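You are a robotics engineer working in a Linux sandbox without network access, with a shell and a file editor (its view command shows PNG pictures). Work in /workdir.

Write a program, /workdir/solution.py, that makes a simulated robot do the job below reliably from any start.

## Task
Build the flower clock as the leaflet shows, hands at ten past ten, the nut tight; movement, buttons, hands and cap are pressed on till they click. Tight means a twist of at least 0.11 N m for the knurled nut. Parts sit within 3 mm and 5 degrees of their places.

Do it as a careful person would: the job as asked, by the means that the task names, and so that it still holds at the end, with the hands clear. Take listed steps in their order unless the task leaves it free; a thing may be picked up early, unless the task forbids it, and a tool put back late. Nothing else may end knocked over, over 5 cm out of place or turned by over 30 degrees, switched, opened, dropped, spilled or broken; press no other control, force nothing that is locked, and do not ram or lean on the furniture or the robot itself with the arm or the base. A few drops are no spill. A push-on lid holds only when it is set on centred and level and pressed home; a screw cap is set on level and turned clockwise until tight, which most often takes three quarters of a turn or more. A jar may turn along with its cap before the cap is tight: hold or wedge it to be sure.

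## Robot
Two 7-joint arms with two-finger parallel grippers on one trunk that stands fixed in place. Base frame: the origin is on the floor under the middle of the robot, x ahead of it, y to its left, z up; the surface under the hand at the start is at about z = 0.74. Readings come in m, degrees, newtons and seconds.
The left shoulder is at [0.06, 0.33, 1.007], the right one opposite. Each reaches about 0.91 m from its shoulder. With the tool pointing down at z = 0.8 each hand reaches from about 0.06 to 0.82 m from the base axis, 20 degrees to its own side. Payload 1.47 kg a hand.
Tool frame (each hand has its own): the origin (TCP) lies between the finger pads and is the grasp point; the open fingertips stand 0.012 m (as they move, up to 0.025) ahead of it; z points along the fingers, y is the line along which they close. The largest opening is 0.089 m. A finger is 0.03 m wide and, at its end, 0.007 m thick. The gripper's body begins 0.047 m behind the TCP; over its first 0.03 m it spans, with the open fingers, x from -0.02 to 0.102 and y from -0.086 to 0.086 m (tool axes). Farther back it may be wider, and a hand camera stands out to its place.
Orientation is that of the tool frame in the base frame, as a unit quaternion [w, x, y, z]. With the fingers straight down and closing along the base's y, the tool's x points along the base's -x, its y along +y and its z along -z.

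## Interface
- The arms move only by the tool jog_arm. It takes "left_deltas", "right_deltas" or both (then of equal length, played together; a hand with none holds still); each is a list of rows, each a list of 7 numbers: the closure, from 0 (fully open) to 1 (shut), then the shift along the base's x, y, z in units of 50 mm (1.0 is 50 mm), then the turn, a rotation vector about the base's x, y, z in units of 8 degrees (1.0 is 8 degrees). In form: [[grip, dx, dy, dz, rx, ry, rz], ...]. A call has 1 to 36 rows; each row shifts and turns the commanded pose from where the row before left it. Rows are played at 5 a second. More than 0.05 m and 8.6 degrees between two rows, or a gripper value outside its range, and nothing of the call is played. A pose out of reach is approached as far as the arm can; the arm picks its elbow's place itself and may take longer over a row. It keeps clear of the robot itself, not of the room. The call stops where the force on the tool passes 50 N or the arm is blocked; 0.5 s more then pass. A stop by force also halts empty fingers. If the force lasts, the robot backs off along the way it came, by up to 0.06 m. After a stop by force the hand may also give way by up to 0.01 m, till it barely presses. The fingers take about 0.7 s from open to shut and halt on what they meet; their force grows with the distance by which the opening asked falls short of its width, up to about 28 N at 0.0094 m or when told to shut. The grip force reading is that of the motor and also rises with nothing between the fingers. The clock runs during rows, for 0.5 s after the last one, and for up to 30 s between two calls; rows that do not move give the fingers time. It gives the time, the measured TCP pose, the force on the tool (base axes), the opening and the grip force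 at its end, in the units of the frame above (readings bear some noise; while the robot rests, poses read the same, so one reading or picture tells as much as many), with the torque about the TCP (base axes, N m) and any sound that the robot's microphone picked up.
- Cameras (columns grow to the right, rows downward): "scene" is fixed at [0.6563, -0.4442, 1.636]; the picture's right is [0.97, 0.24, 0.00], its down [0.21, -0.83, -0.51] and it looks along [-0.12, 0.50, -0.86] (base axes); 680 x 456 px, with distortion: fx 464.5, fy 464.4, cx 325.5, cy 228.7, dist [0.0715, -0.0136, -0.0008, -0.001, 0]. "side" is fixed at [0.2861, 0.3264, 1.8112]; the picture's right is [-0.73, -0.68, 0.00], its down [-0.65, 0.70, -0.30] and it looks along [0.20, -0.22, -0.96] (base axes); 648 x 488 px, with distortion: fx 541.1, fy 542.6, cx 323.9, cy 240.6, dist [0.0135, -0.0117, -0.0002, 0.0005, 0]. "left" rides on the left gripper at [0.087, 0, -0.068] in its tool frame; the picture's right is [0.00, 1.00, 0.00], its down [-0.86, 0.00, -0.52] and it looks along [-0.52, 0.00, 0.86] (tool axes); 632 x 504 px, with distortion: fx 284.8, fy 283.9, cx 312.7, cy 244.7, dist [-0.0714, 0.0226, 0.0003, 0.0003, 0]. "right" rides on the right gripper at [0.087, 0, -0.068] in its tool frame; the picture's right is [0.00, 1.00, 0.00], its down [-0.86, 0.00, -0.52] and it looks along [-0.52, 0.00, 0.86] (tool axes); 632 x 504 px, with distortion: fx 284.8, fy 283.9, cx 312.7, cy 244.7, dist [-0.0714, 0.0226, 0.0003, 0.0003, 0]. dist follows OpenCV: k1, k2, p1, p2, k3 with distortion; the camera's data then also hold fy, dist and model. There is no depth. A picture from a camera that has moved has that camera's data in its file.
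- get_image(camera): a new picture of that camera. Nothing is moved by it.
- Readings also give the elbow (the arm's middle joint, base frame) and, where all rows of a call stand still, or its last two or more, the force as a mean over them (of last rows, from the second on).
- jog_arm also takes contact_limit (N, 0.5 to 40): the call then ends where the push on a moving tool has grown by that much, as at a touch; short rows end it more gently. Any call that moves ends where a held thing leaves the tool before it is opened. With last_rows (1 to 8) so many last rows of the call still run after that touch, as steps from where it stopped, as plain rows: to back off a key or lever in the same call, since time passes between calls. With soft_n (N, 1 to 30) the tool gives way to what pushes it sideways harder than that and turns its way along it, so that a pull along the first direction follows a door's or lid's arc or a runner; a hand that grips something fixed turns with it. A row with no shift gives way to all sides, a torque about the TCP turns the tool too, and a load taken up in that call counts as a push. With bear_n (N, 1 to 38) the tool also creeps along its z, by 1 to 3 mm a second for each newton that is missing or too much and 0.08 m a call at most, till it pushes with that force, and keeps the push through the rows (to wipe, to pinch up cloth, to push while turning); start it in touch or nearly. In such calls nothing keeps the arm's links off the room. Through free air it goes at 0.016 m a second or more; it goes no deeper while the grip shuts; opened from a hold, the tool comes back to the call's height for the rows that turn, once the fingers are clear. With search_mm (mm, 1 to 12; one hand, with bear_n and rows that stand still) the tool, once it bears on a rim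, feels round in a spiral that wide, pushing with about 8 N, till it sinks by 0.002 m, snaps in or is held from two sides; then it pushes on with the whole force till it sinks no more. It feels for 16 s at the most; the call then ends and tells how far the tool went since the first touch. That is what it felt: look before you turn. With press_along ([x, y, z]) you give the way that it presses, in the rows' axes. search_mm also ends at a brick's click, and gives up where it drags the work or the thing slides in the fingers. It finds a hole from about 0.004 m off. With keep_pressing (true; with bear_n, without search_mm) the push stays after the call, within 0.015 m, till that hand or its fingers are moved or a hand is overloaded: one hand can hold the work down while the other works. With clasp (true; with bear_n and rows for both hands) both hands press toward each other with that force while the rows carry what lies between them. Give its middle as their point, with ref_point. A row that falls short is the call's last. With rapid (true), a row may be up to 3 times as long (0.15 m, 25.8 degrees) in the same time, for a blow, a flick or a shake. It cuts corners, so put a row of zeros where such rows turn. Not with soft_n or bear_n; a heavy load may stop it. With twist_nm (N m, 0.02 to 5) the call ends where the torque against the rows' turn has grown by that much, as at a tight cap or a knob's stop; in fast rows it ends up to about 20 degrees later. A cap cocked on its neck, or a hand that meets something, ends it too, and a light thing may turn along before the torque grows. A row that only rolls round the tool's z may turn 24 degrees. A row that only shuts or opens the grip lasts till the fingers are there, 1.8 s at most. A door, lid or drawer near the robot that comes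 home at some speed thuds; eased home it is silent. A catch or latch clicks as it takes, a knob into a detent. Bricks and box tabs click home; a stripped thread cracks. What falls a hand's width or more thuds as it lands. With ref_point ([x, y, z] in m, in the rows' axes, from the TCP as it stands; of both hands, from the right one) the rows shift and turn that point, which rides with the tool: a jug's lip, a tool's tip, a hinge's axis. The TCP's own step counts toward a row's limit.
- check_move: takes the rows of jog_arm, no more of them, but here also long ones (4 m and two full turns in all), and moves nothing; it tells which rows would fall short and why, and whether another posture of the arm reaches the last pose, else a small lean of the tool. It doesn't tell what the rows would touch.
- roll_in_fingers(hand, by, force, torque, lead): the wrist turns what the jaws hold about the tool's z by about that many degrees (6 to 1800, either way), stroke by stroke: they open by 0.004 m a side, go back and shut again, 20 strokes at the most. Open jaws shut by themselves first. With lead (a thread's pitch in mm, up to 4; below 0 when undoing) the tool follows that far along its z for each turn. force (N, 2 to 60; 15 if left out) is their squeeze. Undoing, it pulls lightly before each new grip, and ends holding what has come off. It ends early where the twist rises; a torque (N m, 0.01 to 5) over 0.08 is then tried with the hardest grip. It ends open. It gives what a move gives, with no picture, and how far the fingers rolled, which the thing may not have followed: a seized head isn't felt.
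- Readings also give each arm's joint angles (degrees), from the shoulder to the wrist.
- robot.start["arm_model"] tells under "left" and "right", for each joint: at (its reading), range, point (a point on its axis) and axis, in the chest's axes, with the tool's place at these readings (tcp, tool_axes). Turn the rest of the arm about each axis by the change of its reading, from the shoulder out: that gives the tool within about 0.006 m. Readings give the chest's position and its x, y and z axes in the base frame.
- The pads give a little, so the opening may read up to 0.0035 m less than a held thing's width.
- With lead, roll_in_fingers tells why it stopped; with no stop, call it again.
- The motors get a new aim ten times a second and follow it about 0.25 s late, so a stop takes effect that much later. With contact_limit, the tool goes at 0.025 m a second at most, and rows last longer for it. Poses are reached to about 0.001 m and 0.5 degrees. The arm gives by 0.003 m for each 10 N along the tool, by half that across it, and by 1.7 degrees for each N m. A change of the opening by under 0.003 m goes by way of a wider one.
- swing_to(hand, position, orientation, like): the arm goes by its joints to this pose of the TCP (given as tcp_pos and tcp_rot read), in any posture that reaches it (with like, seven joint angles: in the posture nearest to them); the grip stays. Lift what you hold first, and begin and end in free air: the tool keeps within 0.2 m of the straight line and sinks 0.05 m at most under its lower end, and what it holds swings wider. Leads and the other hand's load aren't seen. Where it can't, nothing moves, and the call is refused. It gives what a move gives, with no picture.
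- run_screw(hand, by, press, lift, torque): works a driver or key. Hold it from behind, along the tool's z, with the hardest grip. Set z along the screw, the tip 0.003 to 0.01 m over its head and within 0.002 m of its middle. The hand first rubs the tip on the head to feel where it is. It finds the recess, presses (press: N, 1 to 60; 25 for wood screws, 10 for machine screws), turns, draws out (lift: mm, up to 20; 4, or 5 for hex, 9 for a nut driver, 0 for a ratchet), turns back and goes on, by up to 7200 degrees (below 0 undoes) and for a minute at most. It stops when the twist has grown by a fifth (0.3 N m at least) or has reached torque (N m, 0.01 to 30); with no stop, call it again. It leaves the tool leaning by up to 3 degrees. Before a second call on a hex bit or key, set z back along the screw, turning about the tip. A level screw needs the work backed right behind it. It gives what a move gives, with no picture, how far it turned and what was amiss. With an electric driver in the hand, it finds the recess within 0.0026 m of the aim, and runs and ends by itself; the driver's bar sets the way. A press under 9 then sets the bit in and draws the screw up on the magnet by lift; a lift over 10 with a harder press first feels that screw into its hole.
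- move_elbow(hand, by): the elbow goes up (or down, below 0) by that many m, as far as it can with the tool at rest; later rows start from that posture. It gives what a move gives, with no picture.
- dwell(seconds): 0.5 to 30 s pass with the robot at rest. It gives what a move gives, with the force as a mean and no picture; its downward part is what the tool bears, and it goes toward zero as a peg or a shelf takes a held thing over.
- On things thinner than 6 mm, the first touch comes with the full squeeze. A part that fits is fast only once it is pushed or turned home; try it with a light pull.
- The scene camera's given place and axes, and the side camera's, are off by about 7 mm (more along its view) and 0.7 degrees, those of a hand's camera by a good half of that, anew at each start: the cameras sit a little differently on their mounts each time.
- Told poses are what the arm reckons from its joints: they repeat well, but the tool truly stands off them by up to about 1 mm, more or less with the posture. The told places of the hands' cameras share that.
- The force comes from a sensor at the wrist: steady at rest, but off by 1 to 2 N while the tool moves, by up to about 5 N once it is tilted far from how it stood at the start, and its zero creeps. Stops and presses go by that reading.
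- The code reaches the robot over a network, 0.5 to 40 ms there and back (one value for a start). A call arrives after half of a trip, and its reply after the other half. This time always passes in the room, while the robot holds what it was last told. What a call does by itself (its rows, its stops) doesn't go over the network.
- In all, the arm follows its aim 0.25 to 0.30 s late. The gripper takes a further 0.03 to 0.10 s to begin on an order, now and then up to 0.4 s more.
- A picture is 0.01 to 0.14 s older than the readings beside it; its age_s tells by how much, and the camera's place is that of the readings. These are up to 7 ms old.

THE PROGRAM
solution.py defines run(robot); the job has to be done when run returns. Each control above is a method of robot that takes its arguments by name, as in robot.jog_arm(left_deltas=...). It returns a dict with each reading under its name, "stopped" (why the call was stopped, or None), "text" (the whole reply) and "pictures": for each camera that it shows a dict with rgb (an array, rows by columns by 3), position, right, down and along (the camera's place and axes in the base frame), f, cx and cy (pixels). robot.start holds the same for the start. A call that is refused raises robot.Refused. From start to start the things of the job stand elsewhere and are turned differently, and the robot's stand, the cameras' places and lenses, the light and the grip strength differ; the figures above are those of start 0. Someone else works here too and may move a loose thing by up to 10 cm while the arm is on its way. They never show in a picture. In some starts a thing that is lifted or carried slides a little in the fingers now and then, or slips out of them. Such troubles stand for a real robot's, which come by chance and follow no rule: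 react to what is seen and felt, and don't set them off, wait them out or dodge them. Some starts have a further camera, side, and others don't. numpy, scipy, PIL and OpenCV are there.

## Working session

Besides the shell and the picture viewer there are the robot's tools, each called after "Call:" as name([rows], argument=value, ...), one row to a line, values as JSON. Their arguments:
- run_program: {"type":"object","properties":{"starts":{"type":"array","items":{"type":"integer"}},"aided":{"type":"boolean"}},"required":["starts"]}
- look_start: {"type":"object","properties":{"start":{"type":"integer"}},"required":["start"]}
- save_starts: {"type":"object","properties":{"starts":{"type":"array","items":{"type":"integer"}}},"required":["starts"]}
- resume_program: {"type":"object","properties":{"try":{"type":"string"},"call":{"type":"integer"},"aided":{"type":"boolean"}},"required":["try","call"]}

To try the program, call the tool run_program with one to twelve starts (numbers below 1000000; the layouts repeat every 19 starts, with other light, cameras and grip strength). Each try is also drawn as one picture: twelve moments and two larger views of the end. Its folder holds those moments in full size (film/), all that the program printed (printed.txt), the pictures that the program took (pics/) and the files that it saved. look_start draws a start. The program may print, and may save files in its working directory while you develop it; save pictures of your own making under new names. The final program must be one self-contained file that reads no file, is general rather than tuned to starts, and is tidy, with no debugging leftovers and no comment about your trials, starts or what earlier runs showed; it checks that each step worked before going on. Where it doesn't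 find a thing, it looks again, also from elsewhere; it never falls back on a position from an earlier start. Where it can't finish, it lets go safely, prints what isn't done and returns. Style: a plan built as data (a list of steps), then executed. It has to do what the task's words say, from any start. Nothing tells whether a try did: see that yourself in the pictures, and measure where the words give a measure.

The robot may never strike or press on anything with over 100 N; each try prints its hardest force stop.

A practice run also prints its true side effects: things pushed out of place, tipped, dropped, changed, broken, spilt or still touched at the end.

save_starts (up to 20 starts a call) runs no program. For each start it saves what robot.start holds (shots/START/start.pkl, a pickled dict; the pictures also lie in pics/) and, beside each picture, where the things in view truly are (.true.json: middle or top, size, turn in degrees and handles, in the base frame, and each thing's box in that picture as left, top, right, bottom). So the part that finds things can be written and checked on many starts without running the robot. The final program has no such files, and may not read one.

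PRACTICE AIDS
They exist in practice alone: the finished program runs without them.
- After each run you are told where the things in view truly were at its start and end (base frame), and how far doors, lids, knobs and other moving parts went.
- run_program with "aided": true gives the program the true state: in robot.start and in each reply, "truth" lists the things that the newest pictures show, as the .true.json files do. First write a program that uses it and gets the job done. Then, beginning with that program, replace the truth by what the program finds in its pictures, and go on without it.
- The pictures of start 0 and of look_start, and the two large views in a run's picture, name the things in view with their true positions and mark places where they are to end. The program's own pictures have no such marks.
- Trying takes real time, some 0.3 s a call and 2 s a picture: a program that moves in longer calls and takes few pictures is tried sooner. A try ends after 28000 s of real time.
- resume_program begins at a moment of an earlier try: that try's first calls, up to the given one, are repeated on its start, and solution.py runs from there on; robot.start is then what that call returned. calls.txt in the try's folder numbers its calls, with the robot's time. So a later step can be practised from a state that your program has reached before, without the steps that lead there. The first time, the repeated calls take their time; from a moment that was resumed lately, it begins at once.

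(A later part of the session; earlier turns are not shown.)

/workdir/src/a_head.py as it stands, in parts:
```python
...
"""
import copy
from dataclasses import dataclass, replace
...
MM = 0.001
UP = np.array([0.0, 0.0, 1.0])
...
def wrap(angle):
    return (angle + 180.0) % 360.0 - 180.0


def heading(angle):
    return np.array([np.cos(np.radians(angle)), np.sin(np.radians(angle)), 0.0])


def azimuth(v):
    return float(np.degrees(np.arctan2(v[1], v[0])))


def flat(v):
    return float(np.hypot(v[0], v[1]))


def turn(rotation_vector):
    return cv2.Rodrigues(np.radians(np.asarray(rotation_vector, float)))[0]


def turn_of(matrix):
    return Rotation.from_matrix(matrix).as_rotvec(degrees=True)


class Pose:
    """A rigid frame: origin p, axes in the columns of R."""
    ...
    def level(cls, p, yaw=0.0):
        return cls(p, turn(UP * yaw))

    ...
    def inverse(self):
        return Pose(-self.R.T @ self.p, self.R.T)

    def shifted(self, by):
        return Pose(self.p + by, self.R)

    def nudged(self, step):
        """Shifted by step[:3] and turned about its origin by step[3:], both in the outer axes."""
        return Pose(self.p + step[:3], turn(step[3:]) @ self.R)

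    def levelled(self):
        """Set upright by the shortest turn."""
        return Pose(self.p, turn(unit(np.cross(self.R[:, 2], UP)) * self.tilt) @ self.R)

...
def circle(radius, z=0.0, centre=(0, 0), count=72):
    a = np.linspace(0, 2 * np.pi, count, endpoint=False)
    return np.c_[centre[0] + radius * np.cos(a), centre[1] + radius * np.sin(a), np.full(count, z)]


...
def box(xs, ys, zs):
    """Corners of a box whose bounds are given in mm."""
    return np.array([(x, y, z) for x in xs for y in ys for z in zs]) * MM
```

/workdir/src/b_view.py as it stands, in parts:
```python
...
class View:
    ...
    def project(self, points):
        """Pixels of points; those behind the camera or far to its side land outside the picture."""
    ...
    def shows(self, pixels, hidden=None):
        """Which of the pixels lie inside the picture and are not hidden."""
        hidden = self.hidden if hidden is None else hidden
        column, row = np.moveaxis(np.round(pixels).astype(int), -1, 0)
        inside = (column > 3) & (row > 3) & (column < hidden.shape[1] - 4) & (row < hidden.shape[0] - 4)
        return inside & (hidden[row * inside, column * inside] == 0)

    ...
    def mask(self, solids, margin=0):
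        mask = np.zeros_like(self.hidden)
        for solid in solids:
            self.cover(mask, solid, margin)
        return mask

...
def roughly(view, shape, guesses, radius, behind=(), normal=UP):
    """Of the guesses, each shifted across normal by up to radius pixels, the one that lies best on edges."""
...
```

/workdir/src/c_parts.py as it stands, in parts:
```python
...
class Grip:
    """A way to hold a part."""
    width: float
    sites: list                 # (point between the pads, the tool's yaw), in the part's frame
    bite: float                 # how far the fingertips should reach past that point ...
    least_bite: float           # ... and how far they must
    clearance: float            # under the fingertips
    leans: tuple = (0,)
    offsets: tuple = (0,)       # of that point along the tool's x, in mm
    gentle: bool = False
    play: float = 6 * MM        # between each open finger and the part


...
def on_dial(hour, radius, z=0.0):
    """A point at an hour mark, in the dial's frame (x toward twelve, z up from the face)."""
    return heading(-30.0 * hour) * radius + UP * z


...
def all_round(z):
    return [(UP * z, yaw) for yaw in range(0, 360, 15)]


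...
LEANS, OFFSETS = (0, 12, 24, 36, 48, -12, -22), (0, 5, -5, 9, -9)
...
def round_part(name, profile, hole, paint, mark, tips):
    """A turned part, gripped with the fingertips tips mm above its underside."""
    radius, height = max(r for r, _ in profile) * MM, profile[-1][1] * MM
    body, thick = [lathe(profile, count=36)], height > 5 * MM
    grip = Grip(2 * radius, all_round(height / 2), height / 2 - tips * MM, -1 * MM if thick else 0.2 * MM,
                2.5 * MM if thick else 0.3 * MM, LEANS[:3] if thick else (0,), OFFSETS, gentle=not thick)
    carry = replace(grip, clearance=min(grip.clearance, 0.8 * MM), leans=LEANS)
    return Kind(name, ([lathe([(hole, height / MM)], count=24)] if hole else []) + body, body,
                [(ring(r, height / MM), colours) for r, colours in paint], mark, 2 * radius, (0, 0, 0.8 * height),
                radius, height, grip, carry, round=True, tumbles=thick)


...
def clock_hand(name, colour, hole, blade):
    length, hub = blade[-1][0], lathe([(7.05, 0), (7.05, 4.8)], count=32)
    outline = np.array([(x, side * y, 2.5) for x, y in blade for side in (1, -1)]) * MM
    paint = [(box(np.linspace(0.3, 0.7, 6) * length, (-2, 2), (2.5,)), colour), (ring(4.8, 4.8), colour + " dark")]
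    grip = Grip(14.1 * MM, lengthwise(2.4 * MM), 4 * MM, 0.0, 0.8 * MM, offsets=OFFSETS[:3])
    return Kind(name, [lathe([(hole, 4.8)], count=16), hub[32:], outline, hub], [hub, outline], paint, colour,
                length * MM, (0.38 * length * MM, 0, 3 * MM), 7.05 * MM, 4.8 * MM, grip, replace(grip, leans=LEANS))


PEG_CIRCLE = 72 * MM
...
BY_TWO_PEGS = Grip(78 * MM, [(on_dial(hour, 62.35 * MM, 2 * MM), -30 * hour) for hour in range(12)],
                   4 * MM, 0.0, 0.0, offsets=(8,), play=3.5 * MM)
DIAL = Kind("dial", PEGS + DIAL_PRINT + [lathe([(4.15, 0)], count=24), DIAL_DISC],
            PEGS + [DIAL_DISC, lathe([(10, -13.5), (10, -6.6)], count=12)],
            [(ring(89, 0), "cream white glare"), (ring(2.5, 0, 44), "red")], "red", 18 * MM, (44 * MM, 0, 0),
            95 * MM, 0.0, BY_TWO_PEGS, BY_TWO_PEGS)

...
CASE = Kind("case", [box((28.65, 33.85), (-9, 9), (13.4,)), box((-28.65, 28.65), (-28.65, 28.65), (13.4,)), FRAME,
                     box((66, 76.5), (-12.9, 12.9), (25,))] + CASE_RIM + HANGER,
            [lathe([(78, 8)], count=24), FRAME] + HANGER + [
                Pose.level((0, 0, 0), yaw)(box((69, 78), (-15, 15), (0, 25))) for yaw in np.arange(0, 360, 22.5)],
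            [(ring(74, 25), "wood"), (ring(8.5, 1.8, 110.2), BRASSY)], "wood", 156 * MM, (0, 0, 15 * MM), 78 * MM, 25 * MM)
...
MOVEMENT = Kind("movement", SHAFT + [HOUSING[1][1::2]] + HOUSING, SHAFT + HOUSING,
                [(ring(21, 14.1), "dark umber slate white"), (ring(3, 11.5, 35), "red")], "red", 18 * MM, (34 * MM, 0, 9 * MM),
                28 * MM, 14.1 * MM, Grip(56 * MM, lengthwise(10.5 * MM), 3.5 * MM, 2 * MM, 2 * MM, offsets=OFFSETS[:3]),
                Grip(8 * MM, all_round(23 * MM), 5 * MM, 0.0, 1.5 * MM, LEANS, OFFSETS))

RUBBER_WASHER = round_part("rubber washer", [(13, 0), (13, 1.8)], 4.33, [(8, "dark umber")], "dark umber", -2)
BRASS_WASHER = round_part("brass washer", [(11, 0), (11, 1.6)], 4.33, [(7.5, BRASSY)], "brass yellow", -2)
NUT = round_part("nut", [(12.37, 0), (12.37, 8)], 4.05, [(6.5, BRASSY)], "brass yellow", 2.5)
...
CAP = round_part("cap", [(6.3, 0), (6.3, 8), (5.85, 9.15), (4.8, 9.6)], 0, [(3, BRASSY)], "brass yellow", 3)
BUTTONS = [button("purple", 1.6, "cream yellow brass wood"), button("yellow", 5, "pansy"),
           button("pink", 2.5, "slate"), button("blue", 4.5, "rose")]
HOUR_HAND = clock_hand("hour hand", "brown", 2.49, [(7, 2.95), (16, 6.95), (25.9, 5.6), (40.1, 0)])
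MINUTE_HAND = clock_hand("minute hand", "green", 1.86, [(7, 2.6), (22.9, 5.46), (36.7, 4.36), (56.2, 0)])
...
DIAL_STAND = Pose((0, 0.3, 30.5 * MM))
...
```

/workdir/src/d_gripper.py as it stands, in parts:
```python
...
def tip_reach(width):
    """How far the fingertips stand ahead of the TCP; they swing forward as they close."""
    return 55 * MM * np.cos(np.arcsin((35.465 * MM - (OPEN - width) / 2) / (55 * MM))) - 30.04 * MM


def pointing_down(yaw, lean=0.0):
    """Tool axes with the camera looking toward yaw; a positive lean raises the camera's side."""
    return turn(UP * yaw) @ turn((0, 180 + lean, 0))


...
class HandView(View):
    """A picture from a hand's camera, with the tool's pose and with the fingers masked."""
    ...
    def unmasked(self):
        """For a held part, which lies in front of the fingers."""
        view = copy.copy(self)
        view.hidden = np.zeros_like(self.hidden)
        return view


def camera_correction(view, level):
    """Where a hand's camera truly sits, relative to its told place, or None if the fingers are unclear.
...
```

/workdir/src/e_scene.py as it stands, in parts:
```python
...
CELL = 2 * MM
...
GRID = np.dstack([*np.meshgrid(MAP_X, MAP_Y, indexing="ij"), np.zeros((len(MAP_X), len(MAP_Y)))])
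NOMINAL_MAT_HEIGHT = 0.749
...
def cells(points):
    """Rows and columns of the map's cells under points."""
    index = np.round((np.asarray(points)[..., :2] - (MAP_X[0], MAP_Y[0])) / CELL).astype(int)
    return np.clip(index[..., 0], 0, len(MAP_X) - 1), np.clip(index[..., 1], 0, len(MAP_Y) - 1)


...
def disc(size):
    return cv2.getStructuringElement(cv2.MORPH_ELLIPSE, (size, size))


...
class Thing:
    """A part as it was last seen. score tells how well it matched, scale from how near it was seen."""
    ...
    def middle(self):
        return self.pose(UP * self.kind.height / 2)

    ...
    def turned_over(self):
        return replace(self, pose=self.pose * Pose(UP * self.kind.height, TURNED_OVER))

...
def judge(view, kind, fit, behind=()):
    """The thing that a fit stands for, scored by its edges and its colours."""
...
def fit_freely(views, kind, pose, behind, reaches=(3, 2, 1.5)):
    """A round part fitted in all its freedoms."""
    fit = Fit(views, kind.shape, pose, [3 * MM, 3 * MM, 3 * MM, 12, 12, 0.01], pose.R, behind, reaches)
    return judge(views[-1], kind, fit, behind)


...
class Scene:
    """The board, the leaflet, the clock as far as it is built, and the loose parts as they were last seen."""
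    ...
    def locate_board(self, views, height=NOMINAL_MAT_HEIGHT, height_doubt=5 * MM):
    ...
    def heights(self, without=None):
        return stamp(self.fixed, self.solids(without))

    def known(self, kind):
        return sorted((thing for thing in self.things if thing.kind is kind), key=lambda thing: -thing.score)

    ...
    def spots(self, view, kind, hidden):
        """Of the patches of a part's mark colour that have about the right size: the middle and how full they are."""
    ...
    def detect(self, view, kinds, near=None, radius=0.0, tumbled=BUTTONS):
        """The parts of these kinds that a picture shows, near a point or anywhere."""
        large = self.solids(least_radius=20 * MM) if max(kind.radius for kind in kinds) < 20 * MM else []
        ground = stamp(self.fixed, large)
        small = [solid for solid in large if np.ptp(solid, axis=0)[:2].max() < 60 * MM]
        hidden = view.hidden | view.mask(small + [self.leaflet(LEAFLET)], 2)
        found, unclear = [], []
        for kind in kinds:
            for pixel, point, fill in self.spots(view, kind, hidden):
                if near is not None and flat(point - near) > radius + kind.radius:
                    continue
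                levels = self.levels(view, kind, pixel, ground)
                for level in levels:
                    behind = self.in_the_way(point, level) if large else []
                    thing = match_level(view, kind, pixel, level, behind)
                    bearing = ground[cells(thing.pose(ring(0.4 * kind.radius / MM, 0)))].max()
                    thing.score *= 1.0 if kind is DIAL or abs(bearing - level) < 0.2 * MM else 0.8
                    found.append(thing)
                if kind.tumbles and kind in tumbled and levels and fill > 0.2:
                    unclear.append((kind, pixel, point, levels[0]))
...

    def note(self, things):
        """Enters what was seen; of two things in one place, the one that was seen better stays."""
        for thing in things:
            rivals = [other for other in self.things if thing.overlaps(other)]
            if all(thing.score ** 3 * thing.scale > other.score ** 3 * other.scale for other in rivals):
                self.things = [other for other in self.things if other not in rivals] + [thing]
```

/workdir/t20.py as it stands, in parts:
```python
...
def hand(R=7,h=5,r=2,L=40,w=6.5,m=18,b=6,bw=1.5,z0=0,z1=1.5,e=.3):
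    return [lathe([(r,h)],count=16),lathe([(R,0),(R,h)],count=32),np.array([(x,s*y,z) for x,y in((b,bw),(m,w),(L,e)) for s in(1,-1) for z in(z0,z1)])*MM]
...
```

```bash
cd /workdir && python - <<'E'
p='src/c_parts.py'; s=open(p).read()
s=s.replace('''    clearance: float            # under the fingertips
''','''    clearance: float            # between the fingertips and what lies under them
    floor: float = None         # a height on the part that they must also clear
''')
s=s.replace('''2.5 * MM if thick else 0.3 * MM, LEANS[:3] if thick else (0,), OFFSETS, gentle=not thick)
    carry = replace(grip, clearance=min(grip.clearance, 0.8 * MM), leans=LEANS)''','''2.5 * MM if thick else 0.3 * MM, 0.0 if thick else None, LEANS[:3] if thick else (0,), OFFSETS, not thick)
    carry = replace(grip, clearance=min(grip.clearance, 0.8 * MM), floor=None, leans=LEANS)''')
s=s.replace("4 * MM, 0.0, 0.8 * MM, offsets=OFFSETS[:3])","4 * MM, 0.0, 0.8 * MM, 0.0, offsets=OFFSETS[:3])")
s=s.replace("4 * MM, 0.0, 0.0, offsets=(8,), play=3.5 * MM)","4 * MM, 0.0, 0.0, 0.0, offsets=(8,), play=3.5 * MM)")
s=s.replace("Grip(8 * MM, all_round(23 * MM), 5 * MM, 0.0, 1.5 * MM, LEANS, OFFSETS))","Grip(8 * MM, all_round(23 * MM), 5 * MM, 0.0, 2 * MM, 14.1 * MM, LEANS, OFFSETS))")
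open(p,'w').write(s)
p='src/e_scene.py'; s=open(p).read()
s=s.replace('''        for kind in kinds:
            for pixel, point, fill in self.spots(view, kind, hidden):
''','''        for kind in kinds:
            marks = [thing.pose(kind.mark_at) for thing in self.known(kind) if near is not None and thing.upright]
            expected = [(view.project(mark), mark, 0.0) for mark in marks if view.shows(view.project(mark[None]))[0]]
            for pixel, point, fill in [*self.spots(view, kind, hidden), *expected]:
''')
s+='''

def assembly(base, parts):
    """The clock as one kind of thing: its base with the parts, given as (kind, pose on the base), fitted to it."""
    shape = [pose(solid) for kind, pose in parts for solid in kind.shape]
    shape = sorted((solid for solid in shape if solid[:, 2].max() > 0), key=lambda solid: -solid[:, 2].max())
    return replace(base, shape=shape + base.shape,
                   body=base.body + [pose(solid) for kind, pose in parts for solid in kind.body])
'''
s=s.replace('''    def note(self, things):''','''    def review(self, view, kinds, thing):
        """Renews, from a close picture, what lies around a thing; returns it as it lies now, if it is still there."""
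        large = [thing.kind] if thing.kind.radius > 20 * MM else []
        self.things = [other for other in self.things if other is not thing or not large]
        self.note(self.detect(view, large, thing.pose.p, 0.14) if large else [])
        small = [kind for kind in kinds if kind.radius < 20 * MM]
        seen = self.detect(view, small, thing.pose.p, 0.14, BUTTONS + [thing.kind])
        self.things = [other for other in self.things if other is not thing and (
            other.kind not in small or flat(other.middle - thing.middle) > 50 * MM
            or not view.shows(view.project(other.middle[None]))[0])]
        self.note(seen)
        here = [other for other in self.known(thing.kind) if flat(other.middle - thing.middle) < 25 * MM]
        return here[0] if here else None

    def note(self, things):''')
open(p,'w').write(s)
E
cat > src/f_arm.py <<'E'


# ---------------------------------------------------------------- the arms

ROW_SHIFT, ROW_TURN = 50 * MM, 8.0
WRIST_BEHIND_TCP = 0.247
GIVE = 0.55 * MM            # how far the tool yields upward for each newton
OUTWARD_DRIFT = 0.22        # pressed down, it would slide away from the shoulder by this share of the way
POSTURE = [55, -35, -30, 125, -20, 80, -110]


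class Trouble(Exception):
    """Something went wrong that another attempt may mend."""


@dataclass
class Load:
    """A part in the fingers; its pose is in the tool's frame."""
    kind: Kind
    grip: Grip
    pose: Pose


def tool_yaw(tool):
    return azimuth(tool.R[:, 1]) - 90


class Arm:
    """One arm with its gripper and camera. Its pose is kept in the frame in which its camera is told."""

    def __init__(self, robot, hand):
        self.robot, self.hand = robot, hand
        self.side = 1 if hand == "left" else -1
        self.shoulder = np.array([0.06, 0.33 * self.side, 1.007])
        self.home = Pose((0.34, 0.47 * self.side, 1.0), pointing_down(50 * self.side))
        self.bias, self.correction = np.zeros(3), None
        self.opening, self.load, self.sounds = OPEN, None, []
        self.read(robot.start)

    def read(self, reply):
        w, x, y, z = reply[self.hand + "_tcp_rot"]
        self.pose = Pose(self.bias + reply[self.hand + "_tcp_pos"], Rotation.from_quat([x, y, z, w]).as_matrix())
        self.width = max(reply[self.hand + "_gripper_width"], 0.0)
        self.squeeze = reply[self.hand + "_grasp_force"]
        self.push = reply[self.hand + "_wrist_force"][2]
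        self.twist = reply[self.hand + "_ft_torque"][2]
        self.roll = reply[self.hand + "_joint angles"][6]
        self.stopped = reply.get("stopped")
        self.sounds += re.findall("snap|pop", str(reply.get("heard")))

    def look(self):
        reply = self.robot.get_image(camera=self.hand)
        self.read(reply)
        view = HandView(reply["pictures"][self.hand], self.width, self.correction)
        self.bias += 0.4 * (view.tool.p - self.pose.p)
        self.pose = view.tool
        return view

    def holds(self):
        return abs(self.width - self.load.grip.width) < 3 * MM and self.squeeze > 1.5

    def rows(self, shift=(0, 0, 0), rotation=(0, 0, 0), step=40 * MM, turn_step=8.4):
        count = int(np.ceil(max(np.linalg.norm(shift) / step, np.linalg.norm(rotation) / turn_step, 1)))
        row = np.r_[1 - self.opening / OPEN, np.array(shift) / ROW_SHIFT / count, np.array(rotation) / ROW_TURN / count]
        return [row.tolist()] * count

    def rows_between(self, start, goal, step=40 * MM):
        return self.rows(goal.p - start.p, turn_of(goal.R @ start.R.T), step)

    def play(self, rows, **limits):
        """Plays rows; tells whether one of the limits ended them."""
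        for first in range(0, len(rows), 36):
            self.read(self.robot.jog_arm(**{self.hand + "_deltas": rows[first:first + 36]}, **limits))
            if self.load and not self.holds():
                self.load = None
                raise Trouble("the part slipped out of the fingers")
            if self.stopped and not limits:
                raise Trouble(self.stopped)
            if self.stopped:
                return True
        return False

    def rest(self, count=3):
        self.play(self.rows() * count)

    def move(self, goal, step=20 * MM):
        self.play(self.rows_between(self.pose, goal, step) + self.rows())

    def shift(self, by, step=20 * MM):
        self.play(self.rows(by, step=step) + self.rows())

    def feel(self, by, limit=2.0, step=2 * MM):
        """Moves till the tool meets something; tells whether it did."""
        return self.play(self.rows(by, step=step) + self.rows(), contact_limit=limit)

    def open_to(self, opening):
        self.opening, self.load = min(opening, OPEN), None
        self.play(self.rows())

    def close_on(self, load):
        self.opening = load.grip.width - 2 * MM if load.grip.gentle else 0.0
        self.play(self.rows())
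        self.load = load
        if not self.holds():
            self.load = None
            raise Trouble("the fingers did not close on the part")

    @property
    def downward(self):
        """The way to move for a push straight down."""
        return -UP - OUTWARD_DRIFT * heading(azimuth(self.pose.p - self.shoulder))

    def ease(self, idle_push):
        """Backs off till the tool hardly presses."""
        for _ in range(3):
            if self.push - idle_push < 1.2:
                break
            self.shift(-self.downward * 0.9 * GIVE * (self.push - idle_push))

    def wrist(self, tool):
        return tool.p - WRIST_BEHIND_TCP * tool.R[:, 2] - self.shoulder

    def spin_to(self, goal):
        """The turn about the vertical that leads to a goal within the wrist's range, and its last joint's angle then."""
        swing = wrap(azimuth(self.wrist(goal)) - azimuth(self.wrist(self.pose)))
        roll = wrap(self.roll + self.side * (tool_yaw(goal) - tool_yaw(self.pose) - swing))
        return self.side * (roll - self.roll) + swing, roll

    def travel(self, way_out, way_in):
        """Goes through two lists of poses; between them the tool turns."""
        spin = self.spin_to(way_in[-1])[0]
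        start, end = way_out[-1], way_in[0]
        rest = turn_of(turn(-UP * spin) @ end.R @ start.R.T)
        between = [Pose(start.p + share * (end.p - start.p), turn(UP * spin * share) @ turn(rest * share) @ start.R)
                   for share in np.linspace(0, 1, int(abs(spin) / 100) + 2)[1:-1]]
        path, rows = [self.pose, *way_out, *between, *way_in], []
        for a, b in zip(path, path[1:]):
            if np.linalg.norm(b.p - a.p) > 0.1 * MM or not np.allclose(a.R, b.R):
                lifting = b is way_out[0]
                rows += self.rows_between(a, b, 20 * MM if lifting else 40 * MM) + self.rows() * lifting
        self.play(rows + self.rows())
        miss = way_in[-1].inverse() * self.pose
        if np.linalg.norm(miss.p) > 6 * MM or np.linalg.norm(turn_of(miss.R)) > 4:
            raise Trouble("the arm fell short")

    def swing_home(self):
        """Goes to its waiting place and takes its usual posture there; the tool must be in free air."""
        high = Pose((*self.pose.p[:2], max(self.pose.p[2], 0.95)), self.pose.R)
        self.play(self.rows_between(self.pose, high) + self.rows_between(high, Pose(self.home.p, high.R)))
        x, y, z, w = Rotation.from_matrix(self.home.R).as_quat().tolist()
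        self.read(self.robot.swing_to(hand=self.hand, position=self.home.p.tolist(), orientation=[w, x, y, z], like=POSTURE))
E
sed -i 's/^import copy$/import copy\nimport re/' src/a_head.py
cat > src/g_planner.py <<'E'


# ---------------------------------------------------------------- choosing grasps and placings

TRAVEL_HEIGHT = 68 * MM     # of the fingertips and their load over the mat
LONGEST_REACH = 0.718
GRIPPER_BODY = np.vstack([box((-22, 22), (-86, -60, -30, 0, 30, 60, 86), (-47,)), box((60, 102), (-24, 0, 24), (-47,)),
                          box((-38, 38, 80, 117), (-40, 0, 40), (-77,))]
                         + [circle(55 * MM, -z * MM, count=12) for z in (110, 170, 250)])


def finger_points(width, play):
    """Points on the fingers while they open and close on a width: first the tips, then higher up."""
    inner, outer = width / 2 / MM, (width / 2 + play) / MM
    spans = (inner + 1, inner + 6, outer + 6)
    points = np.vstack([box((-12, -6, 0, 6, 12), spans, (0,)), box((-17, 17), spans, (-4, -22)),
                        box((-9, 0, 9), (outer + 12.8,), (-13,)), box((-17, 0, 17), (outer + 19,), (-38,))])
    return np.vstack([points, points * (1, -1, 1)]) + (0, 0, tip_reach(width))


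@dataclass
class Grasp:
    arm: Arm
    load: Load
    tool: Pose
    play: float
    on_ground: bool             # its height is set by what lies under the fingertips


class Planner:
    """Weighs poses of the tool against the scene, in which one thing may be left out."""

    def __init__(self, scene, without=None, tight=False):
        self.scene, self.tight = scene, tight
        self.heights = scene.heights(without)
        self.near, self.wide, self.far = (cv2.dilate(self.heights, disc(size)) for size in (1 if tight else 3, 7, 9))

    def sinking(self, tool, fingers, clearance=0.0):
        """How far the tool must rise to be clear, and a cost for how narrowly it is clear then."""
        fingers, body = tool(fingers), tool(GRIPPER_BODY)
        under = cells(fingers)
        rise = max((self.near[under] - fingers[:, 2]).max() + clearance, (self.far[cells(body)] - body[:, 2]).max() + 3 * MM, 0)
        return rise, np.clip((self.wide[under] - fingers[:, 2] - rise) / MM, 0, 6).max()

    def strain(self, arm, tool):
        """A cost for being near the end of the arm's reach or of the wrist's range."""
        lifted = Pose((*tool.p[:2], max(tool.p[2], self.scene.mat_height + TRAVEL_HEIGHT + 26 * MM)), tool.R)
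        reach, roll = np.linalg.norm(arm.wrist(lifted)), abs(arm.spin_to(tool)[1])
        if reach > LONGEST_REACH or roll > 165:
            return np.inf
        return max(reach - 0.68, 0) / 0.008 + max(roll - 120, 0) / 5

    def grasps(self, arm, thing, grip):
        """The ways in which an arm can take a grip on a thing, with their costs."""
        play = min(grip.play, 3 * MM) if self.tight else grip.play
        fingers, pose, sites = finger_points(grip.width, play), thing.pose, grip.sites
        axes, floor = pose.R, grip.floor
        if thing.kind.round and not thing.upright:
            axes, floor = np.eye(3), None
            if pose.tilt < 165:
                sites = [(sites[0][0], azimuth(pose.R[:, 2]) + flip) for flip in (0, 180)]
        for (site, yaw), lean, offset in itertools.product(sites, grip.leans, grip.offsets):
            R = axes @ pointing_down(yaw, lean)
            tool = Pose(pose(site) - R @ (offset * MM, 0, tip_reach(grip.width) - grip.bite), R)
            strain = self.strain(arm, tool)
            if strain == np.inf:
                continue
            rise, narrow = self.sinking(tool, fingers, grip.clearance)
            if floor is not None:
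                rise = max(rise, floor + grip.clearance - (pose.inverse() * tool)(fingers)[:, 2].min())
            bite = grip.bite - rise * np.cos(np.radians(lean))
            along = offset * MM - rise * np.sin(np.radians(lean))
            if bite >= grip.least_bite and abs(along) < 11 * MM:
                tool = tool.shifted(UP * rise)
                cost = (strain + narrow + (grip.bite - bite) / MM + abs(along) / (3 * MM) + max(lean / 6, -lean / 4)
                        + abs(arm.spin_to(tool)[0]) / 50)
                yield cost, Grasp(arm, Load(thing.kind, grip, tool.inverse() * pose), tool, play, rise > 0)

    def fittings(self, arm, load, seat):
        """The poses on the clock that the arm can give its load at a seat, with their costs."""
        fingers = finger_points(load.grip.width, 3.5 * MM)
        for yaw in range(0, 360 if load.kind.round else 1, 15):
            target = seat * Pose.level((0, 0, 0), yaw)
            tool = self.scene.clock.pose * target * load.pose.inverse()
            rise, narrow = self.sinking(tool.shifted(UP * 3 * MM), fingers)
            if rise < 0.5 * MM:
                yield self.strain(arm, tool) + narrow, tool, target

    @cached_property
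    def free_spot(self):
        """A bare place on the mat that both arms reach."""
        bare = (abs(self.heights - self.scene.mat_height) < 0.5 * MM).astype(np.uint8)
        room = cv2.distanceTransform(bare, cv2.DIST_L2, 5) * CELL
        reach = np.hypot(GRID[..., 0] - 0.06, abs(GRID[..., 1]) + 0.33)
        merit = np.minimum(room, 65 * MM) - 0.3 * np.maximum(reach - 0.65, 0) - 0.01 * reach
        return GRID[np.unravel_index(merit.argmax(), merit.shape)] + UP * self.scene.mat_height

    def set_downs(self, arm, load):
        """Poses of the tool that leave its load at the free spot, upright or else on its side, with their costs."""
        kind, fingers = load.kind, finger_points(load.grip.width, 4 * MM)
        if kind is DIAL:
            for yaw in range(0, 360, 15):
                tool = self.scene.board * DIAL_STAND * Pose.level((0, 0, 0), yaw) * load.pose.inverse()
                yield self.strain(arm, tool), tool
            return
        for lean, yaw in itertools.product(LEANS + (60,), range(0, 360, 20)):
            R = pointing_down(yaw, lean)
            part = Thing(kind, Pose((0, 0, 0), R) * load.pose)
            if part.pose.tilt > (108 if kind.tumbles else 20):
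                continue
            tipping = part.pose.tilt / 5 if part.pose.tilt < 42 else 20 + abs(part.pose.tilt - 85) / 3
            lowest = min(solid[:, 2].min() for solid in part.body)
            tool = Pose(self.free_spot - (*part.middle[:2], lowest), R)
            drop, narrow = self.sinking(tool, fingers)
            if drop < 8 * MM:
                yield self.strain(arm, tool) + tipping + drop / MM + narrow + abs(lean) / 15, tool.shifted(UP * drop)

    def best_grasp(self, arms, thing, seat, surcharge):
        """The cheapest grasp that lets an arm fit the thing at a seat or, failing that, bring it to the free spot."""
        kind = thing.kind
        options = [(cost + surcharge(grasp) + 18 * (grip is kind.carry and grip is not kind.grip), grasp)
                   for grip in {kind.carry, kind.grip if thing.upright else kind.carry}
                   for arm in arms for cost, grasp in self.grasps(arm, thing, grip)]
        best, best_cost, endings = None, np.inf, {}
        for cost, grasp in sorted(options, key=lambda option: option[0]):
            if cost >= best_cost:
                break
            arm, load = grasp.arm, grasp.load
            key = (arm, load.grip, *np.round(load.pose.p / MM), *np.round(load.pose.R[:, 2 if kind.round else 0], 1))
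            if key not in endings:
                ways = self.fittings(arm, load, seat) if load.grip is kind.grip else self.set_downs(arm, load)
                endings[key] = min((way[0] for way in ways), default=np.inf)
            if cost + endings[key] < best_cost:
                best, best_cost = grasp, cost + endings[key]
        return best

    def viewpoints(self, arm, thing, grasp):
        """Poses of the tool from which the camera has a clear sight of a thing, with their costs."""
        fingers, top = finger_points(grasp.load.grip.width, grasp.play), thing.middle + UP * thing.kind.height / 2
        others = [Pose(grasp.tool.p, pointing_down(yaw, lean)) for yaw in range(0, 360, 30) for lean in (0, 24, 48)]
        for option, extra in itertools.product([grasp.tool] + others, (0, 50 * MM, 110 * MM)):
            tool = Pose((*option.p[:2], self.scene.mat_height + TRAVEL_HEIGHT + 26 * MM + extra), option.R)
            sight = top + np.linspace(0, 0.5, 40)[:, None] * (tool(CAMERA_MOUNT.p) - top)
            blocked = np.clip((self.near[cells(sight)] - sight[:, 2]).max() / MM, 0, 10)
            if self.sinking(tool, fingers)[0] == 0:
                turned = np.linalg.norm(turn_of(option.R @ grasp.tool.R.T))
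                yield 0.3 * self.strain(arm, tool) + 2 * blocked + turned / 25 + extra / (25 * MM), tool
E
sed -i 's/^import copy$/import copy\nimport itertools/' src/a_head.py
cat > src/h_builder.py <<'E'


# ---------------------------------------------------------------- doing the steps

SURVEY = [(0.40, 0.40, 10), (0.66, 0.38, 10), (0.40, -0.30, -25), (0.66, -0.28, -25), (0.66, 0.04, 0), (0.40, 0.05, 0)]
PECKS = np.array([(0, 0), (0, 0), (0.7, 0), (-0.7, 0), (0, 0.7), (0, -0.7), (1.4, 0), (-1.4, 0)]) * MM
THREAD_PITCH, TIGHT, WRIST_RANGE = 0.75 * MM, 0.16, 155


def cheapest(options, trouble):
    """The option whose cost, its first entry, is least."""
    best = min(options, key=lambda option: option[0], default=[np.inf])
    if best[0] == np.inf:
        raise Trouble(trouble)
    return best


class Builder:
    """Carries out steps, one arm at a time, while the other waits at the side."""

    def __init__(self, robot, plan):
        self.left, self.right = Arm(robot, "left"), Arm(robot, "right")
        self.arm = self.left
        self.scene = Scene()
        self.loose = [step.kind for step in plan]
        self.base, self.fitted = CASE, []
        self.bad_grasps = []

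    # ------------------------------------------------------------ getting about

    def use(self, arm):
        if arm is not self.arm:
            self.go(self.arm.home)
            self.arm = arm

    def lifted(self, tool):
        """A pose, raised if need be till the fingers and their load clear all that stands on the board."""
        load = self.arm.load
        points = np.vstack([finger_points(30 * MM, 0)] + ([load.pose(solid) for solid in load.kind.body] if load else []))
        mat = self.scene.mat_height if self.scene.board else NOMINAL_MAT_HEIGHT
        return tool.shifted(UP * max(mat + TRAVEL_HEIGHT - tool(points)[:, 2].min(), 0))

    def drawn_back(self, tool):
        """A pose, drawn back if need be to where the tool can turn without brushing the leaflet."""
        board = self.scene.board
        return tool.shifted(-board.R[:, 0] * max(board.inverse()(tool.p)[0] - 0.08, 0)) if board else tool

    def go(self, goal):
        """Brings the tool over a goal, at the travelling height or above."""
        start, end = self.lifted(self.arm.pose), self.lifted(goal)
        if flat(end.p - start.p) < 60 * MM and np.linalg.norm(turn_of(end.R @ start.R.T)) < 20:
            self.arm.travel([start], [end])
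        else:
            self.arm.travel([start, self.drawn_back(start)], [self.drawn_back(end), end])

    def look_from(self, arm, tool):
        self.use(arm)
        arm.opening = arm.opening if arm.load else OPEN
        self.go(tool)
        return arm.look()

    # ------------------------------------------------------------ finding things

    def survey(self):
        """Looks over the table, finds where the cameras truly sit, and enters all that is seen."""
        scene, seen = self.scene, []
        for arm in (self.left, self.right):
            arm.swing_home()
        for x, y, yaw in SURVEY:
            arm = self.left if y > 0.2 else self.right
            seen.append((arm, self.look_from(arm, Pose((x, y, 1.0), pointing_down(yaw)))))
        if not scene.locate_board([view for _, view in seen]):
            raise Trouble("the work board was not found")
        for _, view in seen:
            scene.note(scene.detect(view, [DIAL, CASE]))
        mat_height = np.mean([self.calibrate(self.right, self.find(CASE)),
                              self.calibrate(self.left, self.find(DIAL)) - DIAL_STAND.p[2]])
        views = [HandView(view.picture, view.width, arm.correction) for arm, view in seen]
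        scene.locate_board(views, mat_height, 0.1 * MM)
        scene.clock = self.find(CASE)
        scene.things.remove(scene.clock)
        for view in views:
            scene.note(scene.detect(view, [MOVEMENT]))
        for view in views:
            scene.note(scene.detect(view, self.small_kinds()))

    def calibrate(self, arm, thing):
        """Finds a camera's correction from a close picture of a large level thing; returns the thing's height."""
        kind = thing.kind
        for yaw in (15, 60, 110):
            tool = Pose(thing.pose.p + UP * (kind.height + 95 * MM), pointing_down(yaw * arm.side))
            view = self.look_from(arm, tool)
            pose = roughly(view, kind.shape, [thing.pose.shifted(UP * dz * MM) for dz in (-6, -2, 2, 6)], 25)[0]
            fit = Fit([view], kind.shape, pose, [5 * MM] * 3 + [1, 1, 2], reaches=(8, 6, 4, 3, 2, 1.5))
            if fit.support > 0.7:
                in_camera = view.camera.inverse() * fit.pose
                arm.correction = camera_correction(view, fit.pose)
                if arm.correction:
                    thing.pose, thing.scale = (view.told * arm.correction * in_camera).levelled(), np.inf
                    return thing.pose.p[2]
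            else:
                self.scene.things.remove(thing)
                thing = self.find(kind, thing.pose.p)
        raise Trouble(f"the {arm.hand} camera could not be calibrated")

    def small_kinds(self):
        return [kind for kind in dict.fromkeys(self.loose) if kind.radius < 20 * MM]

    def lookouts(self, near):
        """Arms and poses that between them show the whole work area, those nearest to a point first."""
        board = self.scene.board
        places = [(Pose(board((x, y, 0.2)), pointing_down(yaw, lean)), board((aim, y, 0)))
                  for y in (-0.45, -0.3, -0.15, 0, 0.15, 0.3, 0.42)
                  for x, yaw, lean, aim in [(-0.17, 0, 0, -0.15), (0.02, 0, 0, 0.04), (0.13, 180, 25, 0.18)]]
        for tool, _ in sorted(places, key=lambda place: flat(place[1] - near)):
            arm = self.arm if self.arm.load else self.left if tool.p[1] > 0.08 else self.right
            if tool.R[2, 0] < 0.1:
                tool = Pose(tool.p, pointing_down(25 * arm.side))
            if np.linalg.norm(arm.wrist(tool)) < LONGEST_REACH:
                yield arm, tool

    def find(self, kind, near=None):
        """The best-seen loose thing of a kind; if none is known, it is searched for."""
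        lookouts = self.lookouts(self.arm.pose.p if near is None else near)
        while not self.scene.known(kind):
            lookout = next(lookouts, None)
            if lookout is None:
                raise Trouble(f"no {kind.name} was found")
            view = self.look_from(*lookout)
            kinds = self.small_kinds() if kind.radius < 20 * MM else [kind]
            self.scene.note(self.scene.detect(view, kinds, tumbled=BUTTONS + [kind]))
        return self.scene.known(kind)[0]

    def inspect(self, thing):
        """A thing as it lies now, seen from close by, or None; one that is tipped is seen from two places."""
        view = self.arm.look()
        thing = self.scene.review(view, self.small_kinds(), thing)
        if thing and thing.kind.round and 15 < thing.pose.tilt < 165:
            self.go(self.arm.pose.shifted((-30 * MM, 50 * MM * self.arm.side, 10 * MM)))
            views = [self.arm.look(), view]
            pose = thing.turned_over().pose if thing.pose.R[:, 2] @ (view.camera.p - thing.middle) < 0 else thing.pose
            thing.pose = fit_freely(views, thing.kind, pose, [], (6, 4, 3, 2, 1.5)).pose
        if thing and thing.kind.round and thing.upright:
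            thing.pose = thing.pose.levelled()
        return thing

    def load_solids(self, view):
        load = self.arm.load
        return [view.tool(load.pose(solid)) for solid in load.kind.body] if load else []

    def see_clock(self, view, behind=()):
        """Renews the clock's pose from a picture; tells whether it is about where it was."""
        clock, behind = self.scene.clock, [*behind, *self.load_solids(view)]
        guess = roughly(view, clock.kind.shape, [clock.pose.levelled()], 14, behind)[0]
        fit = Fit([view], clock.kind.shape, guess, [3 * MM, 3 * MM, 1.5 * MM, 0.15, 0.15, 4], behind=behind,
                  reaches=(8, 5, 3, 2, 1.5))
        if fit.support > 0.55 and fit.count > 60:
            clock.pose = fit.pose
        return clock.pose is fit.pose

    def find_clock(self):
        """Looks at the clock from above, and for it elsewhere if it is gone; returns the picture that shows it."""
        clock = self.scene.clock
        for arm, tool in self.lookouts(clock.pose.p):
            view = self.look_from(arm, tool)
            view.hidden |= view.mask(self.load_solids(view), 3)
            for thing in self.scene.detect(view, [self.base]):
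                clock.pose = thing.pose
                if self.see_clock(view):
                    return view
        raise Trouble("the clock was not found")

    def see_load(self, view):
        """Renews the held part's pose in the fingers."""
        load, bare = self.arm.load, view.unmasked()
        kind, expected = load.kind, view.tool * load.pose
        yaw_doubt, tilt_doubt = (0.01, 0.3) if kind.round else (1.5, 1.5)
        guess = roughly(bare, kind.shape, [expected], 5)[0]
        fit = Fit([bare], kind.shape, guess, [2 * MM, 1 * MM, 0.4 * MM, 0.3, tilt_doubt, yaw_doubt], view.tool.R)
        if fit.support < 0.8:
            guesses = [expected.nudged(np.r_[view.tool.R[:, 2] * depth * MM, view.tool.R[:, 1] * tilt])
                       for depth in (0, 3) for tilt in (0, -10, 10, -22, 22)]
            guess = roughly(bare, kind.shape, guesses, 20, normal=view.tool.R[:, 2])[0]
            slid = Fit([bare], kind.shape, guess, [3 * MM, 1 * MM, 2 * MM, 1, 8, yaw_doubt], view.tool.R)
            fit = slid if slid.support > fit.support + 0.08 else fit
        seen = judge(bare, kind, fit)
        if fit.support < 0.5 or np.linalg.norm(turn_of(seen.pose.R @ expected.R.T)) > 12:
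            raise Trouble(f"the {kind.name} does not sit right in the fingers")
        load.pose = view.tool.inverse() * seen.pose

    # ------------------------------------------------------------ taking and leaving things

    def plan_grasp(self, thing, seat):
        def surcharge(grasp):
            like = [bad for bad in self.bad_grasps if bad.arm is grasp.arm and flat(bad.tool.p - grasp.tool.p) < 25 * MM
                    and np.linalg.norm(turn_of(bad.tool.R @ grasp.tool.R.T)) < 25]
            return 3 * (grasp.arm is not self.arm) + 6 * len(like)
        for tight in (False, True):
            planner = Planner(self.scene, thing, tight)
            grasp = planner.best_grasp((self.left, self.right), thing, seat, surcharge)
            if grasp:
                return planner, grasp
        self.scene.things.remove(thing)
        raise Trouble(f"the {thing.kind.name} cannot be reached")

    def take(self, step):
        """Ends with the step's part in a hand that can fit it; an awkward one is first brought to a free spot."""
        last_seen = None
        for _ in range(12):
            thing = self.find(step.kind, last_seen)
            last_seen = thing.pose.p
            planner, grasp = self.plan_grasp(thing, step.seat)
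            self.use(grasp.arm)
            self.arm.opening = min(grasp.load.grip.width + 2 * grasp.play, OPEN)
            self.bad_grasps.append(grasp)
            self.go(cheapest(planner.viewpoints(self.arm, thing, grasp), "the part cannot be seen")[1])
            self.bad_grasps.pop()
            thing = self.inspect(thing)
            grasp = thing and self.plan_grasp(thing, step.seat)[1]
            if grasp and grasp.arm is self.arm:
                self.grasp(thing, grasp)
                if grasp.load.grip is step.kind.grip:
                    return
                self.set_down()
        raise Trouble(f"the {step.kind.name} could not be taken")

    def grasp(self, thing, grasp):
        arm, load, grip = self.arm, grasp.load, grasp.load.grip
        self.bad_grasps.append(grasp)
        arm.opening = min(grip.width + 2 * grasp.play, OPEN)
        self.go(grasp.tool)
        arm.move(grasp.tool.shifted(UP * 14 * MM))
        lift = grip.clearance + tip_reach(grip.width) - tip_reach(arm.opening)
        by_touch = grasp.on_ground and grip.clearance < 1.5 * MM
        if arm.feel(grasp.tool.p - arm.pose.p - UP * (lift + 2.5 * MM) * by_touch):
            if arm.pose.p[2] + lift - grasp.tool.p[2] > 3.5 * MM:
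                raise Trouble(f"the fingers met something over the {thing.kind.name}")
            arm.shift(UP * lift)
        else:
            load.pose.p += (arm.pose.inverse() * grasp.tool).p * (1, 0, 1)
        arm.close_on(load)
        self.bad_grasps.pop()
        self.scene.things.remove(thing)

    def release(self):
        arm = self.arm
        arm.open_to(arm.load.grip.width + 7 * MM)

    def set_down(self):
        """Leaves the held part at a free spot."""
        arm, load = self.arm, self.arm.load
        options = Planner(self.scene).set_downs(arm, load)
        tool = cheapest(((cost + abs(arm.spin_to(tool)[0]) / 50, tool) for cost, tool in options), "no place is free")[1]
        self.go(tool)
        arm.move(tool.shifted(UP * 20 * MM))
        arm.feel(-UP * 26 * MM, step=3 * MM)
        thing = Thing(load.kind, arm.pose * load.pose, score=2.0)
        thing.pose = thing.pose.levelled() if thing.pose.tilt < 45 else thing.pose
        self.release()
        self.scene.things.append(thing)

    # ------------------------------------------------------------ fitting them

    def gap(self, target):
        """How high the held part is over its place on the clock."""
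        return (self.arm.pose * self.arm.load.pose).p[2] - (self.scene.clock.pose * target).p[2]

    def line_up(self, target, offset=(0, 0), within=0.35 * MM):
        """Moves the held part, at its height, till the camera shows it straight over its place."""
        arm = self.arm
        for last in (False, False, False, True):
            view = arm.look()
            self.see_load(view)
            if arm.load.kind is not DIAL and not self.see_clock(view):
                raise Trouble("the clock is not where it was")
            place, held = self.scene.clock.pose * target, arm.pose * arm.load.pose
            shift = (place.p - held.p + arm.pose.R[:, :2] @ offset) * (1, 1, 0)
            rotation = turn_of(place.R @ held.R.T)
            rotation *= np.linalg.norm(rotation) > (2 if arm.load.kind.round else 0.6)
            if last or flat(shift) < within and not rotation.any():
                return
            arm.move(held.nudged(np.r_[shift, rotation]) * arm.load.pose.inverse())

    def guide(self, step):
        """Brings the held part over its seat and lowers it till it rests there."""
        arm = self.arm
        if step.fasten is Builder.screw:
            def effort(tool):
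                return abs(arm.spin_to(tool)[1] * arm.side - 120) / 15
        else:
            def effort(tool):
                return abs(arm.spin_to(tool)[0]) / 50
        options = Planner(self.scene).fittings(arm, arm.load, step.seat)
        _, tool, target = cheapest(((cost + effort(tool), tool, target) for cost, tool, target in options),
                                   f"the place of the {step.name} cannot be reached")
        arm.sounds.clear()
        self.go(tool)
        self.line_up(target, within=1.5 * MM if step.kind in BUTTONS else 0.6 * MM)
        drop = self.gap(target) - step.entry - 2.5 * MM
        if step.kind in BUTTONS:
            arm.shift(-UP * drop)
        elif arm.feel(-UP * drop, step=4 * MM):
            arm.shift(UP * 3 * MM)
        tips = arm.pose(finger_points(arm.width, 0))[:, 2].min()
        rest = step.rest + max((arm.pose * arm.load.pose).p[2] - tips, 0)
        for offset in PECKS:
            self.line_up(target, offset)
            touched = arm.feel(-UP * (self.gap(target) - rest + 4 * MM), step.touch)
            if touched and self.gap(target) < rest + 1.7 * MM or arm.sounds[-1:] == ["snap"]:
                return target
            if not touched:
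                break
            arm.shift(UP * 3 * MM)
        raise Trouble(f"the {step.name} would not go on")

    def lay(self, step, target):
        """Nothing is to be done: the part rests on its seat."""

    def press(self, step, target):
        """Presses the part home, harder and harder till it clicks."""
        arm = self.arm
        for share in (0.5, 1.0, 1.4):
            if arm.sounds[-1:] == ["snap"]:
                return
            arm.feel(arm.downward * (2 * GIVE * share * step.force + 2 * MM), share * step.force)
        if arm.sounds[-1:] != ["snap"]:
            raise Trouble(f"the {step.name} did not click")

    def screw(self, step, target):
        """Runs the nut down stroke by stroke, leaning on it so that the case cannot turn along, and tightens it."""
        arm = self.arm
        for _ in range(16):
            arm.rest()
            idle_push, idle_twist = arm.push, arm.twist
            arm.shift(arm.downward * GIVE * step.force)
            stroke = WRIST_RANGE + arm.side * arm.roll
            rows = arm.rows(-UP * THREAD_PITCH * stroke / 360, -UP * stroke, turn_step=20)
            tight = arm.play(rows, twist_nm=0.06) and self.tighten(step, idle_push, idle_twist)
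            arm.ease(idle_push)
            if tight:
                return
            self.regrip(target)
        raise Trouble("the nut did not come tight")

    def tighten(self, step, idle_push, idle_twist):
        """Turns in small steps till the twist is enough; gives up if the wrist's range ends or the twist fades."""
        arm, twists = self.arm, []
        while arm.side * arm.roll > -WRIST_RANGE - 10 and len(twists) < 16:
            slipping = len(twists) > 2 and twists[-1] < twists[-3] + 0.02 and twists[-1] > 0.07
            wanted = 2.5 * step.force if slipping else 1.5 * step.force
            arm.shift(arm.downward * GIVE * max(wanted - (arm.push - idle_push), 0))
            arm.play(arm.rows(rotation=-UP * 7, turn_step=4) + arm.rows() * 4)
            twists.append(arm.twist - idle_twist)
            if twists[-1] > TIGHT and np.mean(twists[-2:]) > 0.8 * TIGHT:
                return True
            if len(twists) > 4 and max(twists[-4:]) < 0.05:
                break
        return False

    def regrip(self, target):
        """Lets the nut go, winds the wrist back, and grips the nut again on its axis."""
        arm, grip = self.arm, self.arm.load.grip
        arm.open_to(grip.width + 10 * MM)
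        arm.play(arm.rows(rotation=UP * (WRIST_RANGE - arm.side * arm.roll), turn_step=23) + arm.rows() * 2)
        nut = self.scene.clock.pose * target
        if not self.see_clock(arm.look(), [nut(solid * (1, 1, 1.6)) for solid in NUT.body]):
            raise Trouble("the clock is not where it was")
        nut = self.scene.clock.pose * target
        tool = Pose(nut.p + UP * (grip.clearance + tip_reach(grip.width)), pointing_down(tool_yaw(arm.pose)))
        arm.move(tool)
        arm.close_on(Load(NUT, grip, tool.inverse() * nut))

    # ------------------------------------------------------------ checking

    def seen_at(self, view, step):
        """The step's part as a picture shows it at its seat."""
        clock, kind = self.scene.clock, step.kind
        place = clock.pose * step.seat
        behind = [solid for solid in clock.body if solid[:, 2].max() > place.p[2] + kind.height + 1 * MM]
        spread = [0.5 * MM, 0.5 * MM, 2 * MM, 0.01, 0.01, 0.01 if kind.round else 4]
        reaches = (8, 5, 3, 2, 1.5) if kind.radius > 20 * MM else (4, 3, 2, 1.5)
        return judge(view, kind, Fit([view], kind.shape, place, spread, behind=behind, reaches=reaches), behind)

    def confirm(self, step):
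        """Tells whether the step's part is seen in its place, and if so takes it for a part of the clock."""
        arm, clock = self.arm, self.scene.clock
        for turned in (0, 70, 70):
            spin = -turned * arm.side * np.sign(arm.roll)
            place = clock.pose * step.seat
            self.go(Pose(arm.pose.p if not turned else place.p, turn(UP * spin) @ arm.pose.R))
            view = arm.look()
            if step.kind is not DIAL and not self.see_clock(view, [place(solid) for solid in step.kind.body]):
                continue
            seen = self.seen_at(view, step)
            miss = (clock.pose * step.seat).inverse() * seen.pose
            if seen.score > 0.4 and np.linalg.norm(miss.p) < 2.2 * MM and np.linalg.norm(turn_of(miss.R)) < 4:
                self.add_to_clock(step.kind, seen.pose)
                return True
        return False

    def add_to_clock(self, kind, pose):
        clock = self.scene.clock
        if kind is DIAL:
            below = pose.inverse() * clock.pose
            self.fitted = [(CASE, below)] + [(part, below * seat) for part, seat in self.fitted]
            self.base, clock.pose = DIAL, pose
        else:
            self.fitted.append((kind, clock.pose.inverse() * pose))
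        clock.kind = assembly(self.base, self.fitted)
        self.loose.remove(kind)

    def let_go(self):
        """Leaves what the hand holds at a free spot, and raises the hand."""
        arm = self.arm
        if arm.load:
            self.set_down()
        arm.open_to(min(arm.width + 8 * MM, OPEN))
        self.go(arm.pose)

    def carry_out(self, step):
        """Does one step, in several attempts if need be; tells whether it is done."""
        for attempt in range(5):
            try:
                if attempt:
                    self.let_go()
                    self.find_clock()
                self.take(step)
                target = self.guide(step)
                step.fasten(self, step, target)
                self.release()
                if self.confirm(step):
                    return True
                raise Trouble(f"the {step.name} is not seen in its place")
            except (Trouble, self.arm.robot.Refused) as trouble:
                print(f"{step.name}: {trouble}")
        return False

    def withdraw(self):
        self.let_go()
        self.go(self.arm.home)
E
cat > src/i_plan.py <<'E'


# ---------------------------------------------------------------- the plan

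@dataclass
class Step:
    """One part to be fitted. Seats are given on the case until the dial is on, and on the dial after that."""
    name: str
    kind: Kind
    seat: Pose
    entry: float                # the height over the seat at which the part starts onto its close fit
    fasten: object              # the builder's method that makes it fast
    force: float = 0.0
    touch: float = 2.0          # the force at which lowering it ends
    rest: float = 0.0           # the height over the seat at which it then stands


def make_plan():
    """The steps of the leaflet, in its order."""
    def on_shaft(height, hour=0.0):
        return Pose.level(UP * height * MM, -30 * hour)

    buttons = [Step(f"{BUTTONS[hour % 4].name} at {hour or 12}", BUTTONS[hour % 4], Pose(on_dial(hour, PEG_CIRCLE)),
                    3.7 * MM, Builder.press, force=10, touch=4) for hour in range(12)]
    return [
        Step("movement", MOVEMENT, on_shaft(9), 4.4 * MM, Builder.press, force=20, touch=3),
        Step("rubber washer", RUBBER_WASHER, on_shaft(23.1), 15.2 * MM, Builder.lay),
        Step("dial", DIAL, on_shaft(32), 19.8 * MM, Builder.lay, touch=2.5),
        Step("brass washer", BRASS_WASHER, on_shaft(0), 6.3 * MM, Builder.lay),
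        Step("nut", NUT, on_shaft(1.8), 4.5 * MM, Builder.screw, force=8, rest=4.5 * MM),
        *buttons,
        Step("hour hand", HOUR_HAND, on_shaft(11, 10 + 10 / 60), 5 * MM, Builder.press, force=10, touch=3),
        Step("minute hand", MINUTE_HAND, on_shaft(16, 10 / 5), 5.5 * MM, Builder.press, force=10, touch=3),
        Step("cap", CAP, on_shaft(22), 5 * MM, Builder.press, force=10, touch=4),
    ]


def run(robot):
    plan = make_plan()
    builder = Builder(robot, plan)
    try:
        builder.survey()
        while plan and builder.carry_out(plan[0]):
            plan.pop(0)
        builder.withdraw()
    except (Trouble, robot.Refused) as trouble:
        print(trouble)
    print("Not done: " + ", ".join(step.name for step in plan) if plan else "The clock is built.")
E
python - <<'E'
p='/workdir/src/c_parts.py'; s=open(p).read()
s=s.replace("95 * MM, 0.0, BY_TWO_PEGS, BY_TWO_PEGS)","95 * MM, 0.0, BY_TWO_PEGS, replace(BY_TWO_PEGS))")
open(p,'w').write(s)
p='/workdir/src/g_planner.py'; s=open(p).read()
s=s.replace("18 * (grip is kind.carry and grip is not kind.grip)","18 * (grip is kind.carry)").replace("for grip in {kind.carry, kind.grip if thing.upright else kind.carry}","for grip in [kind.grip] * thing.upright + [kind.carry]")
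open(p,'w').write(s)
E
```

```text
(no output)
```

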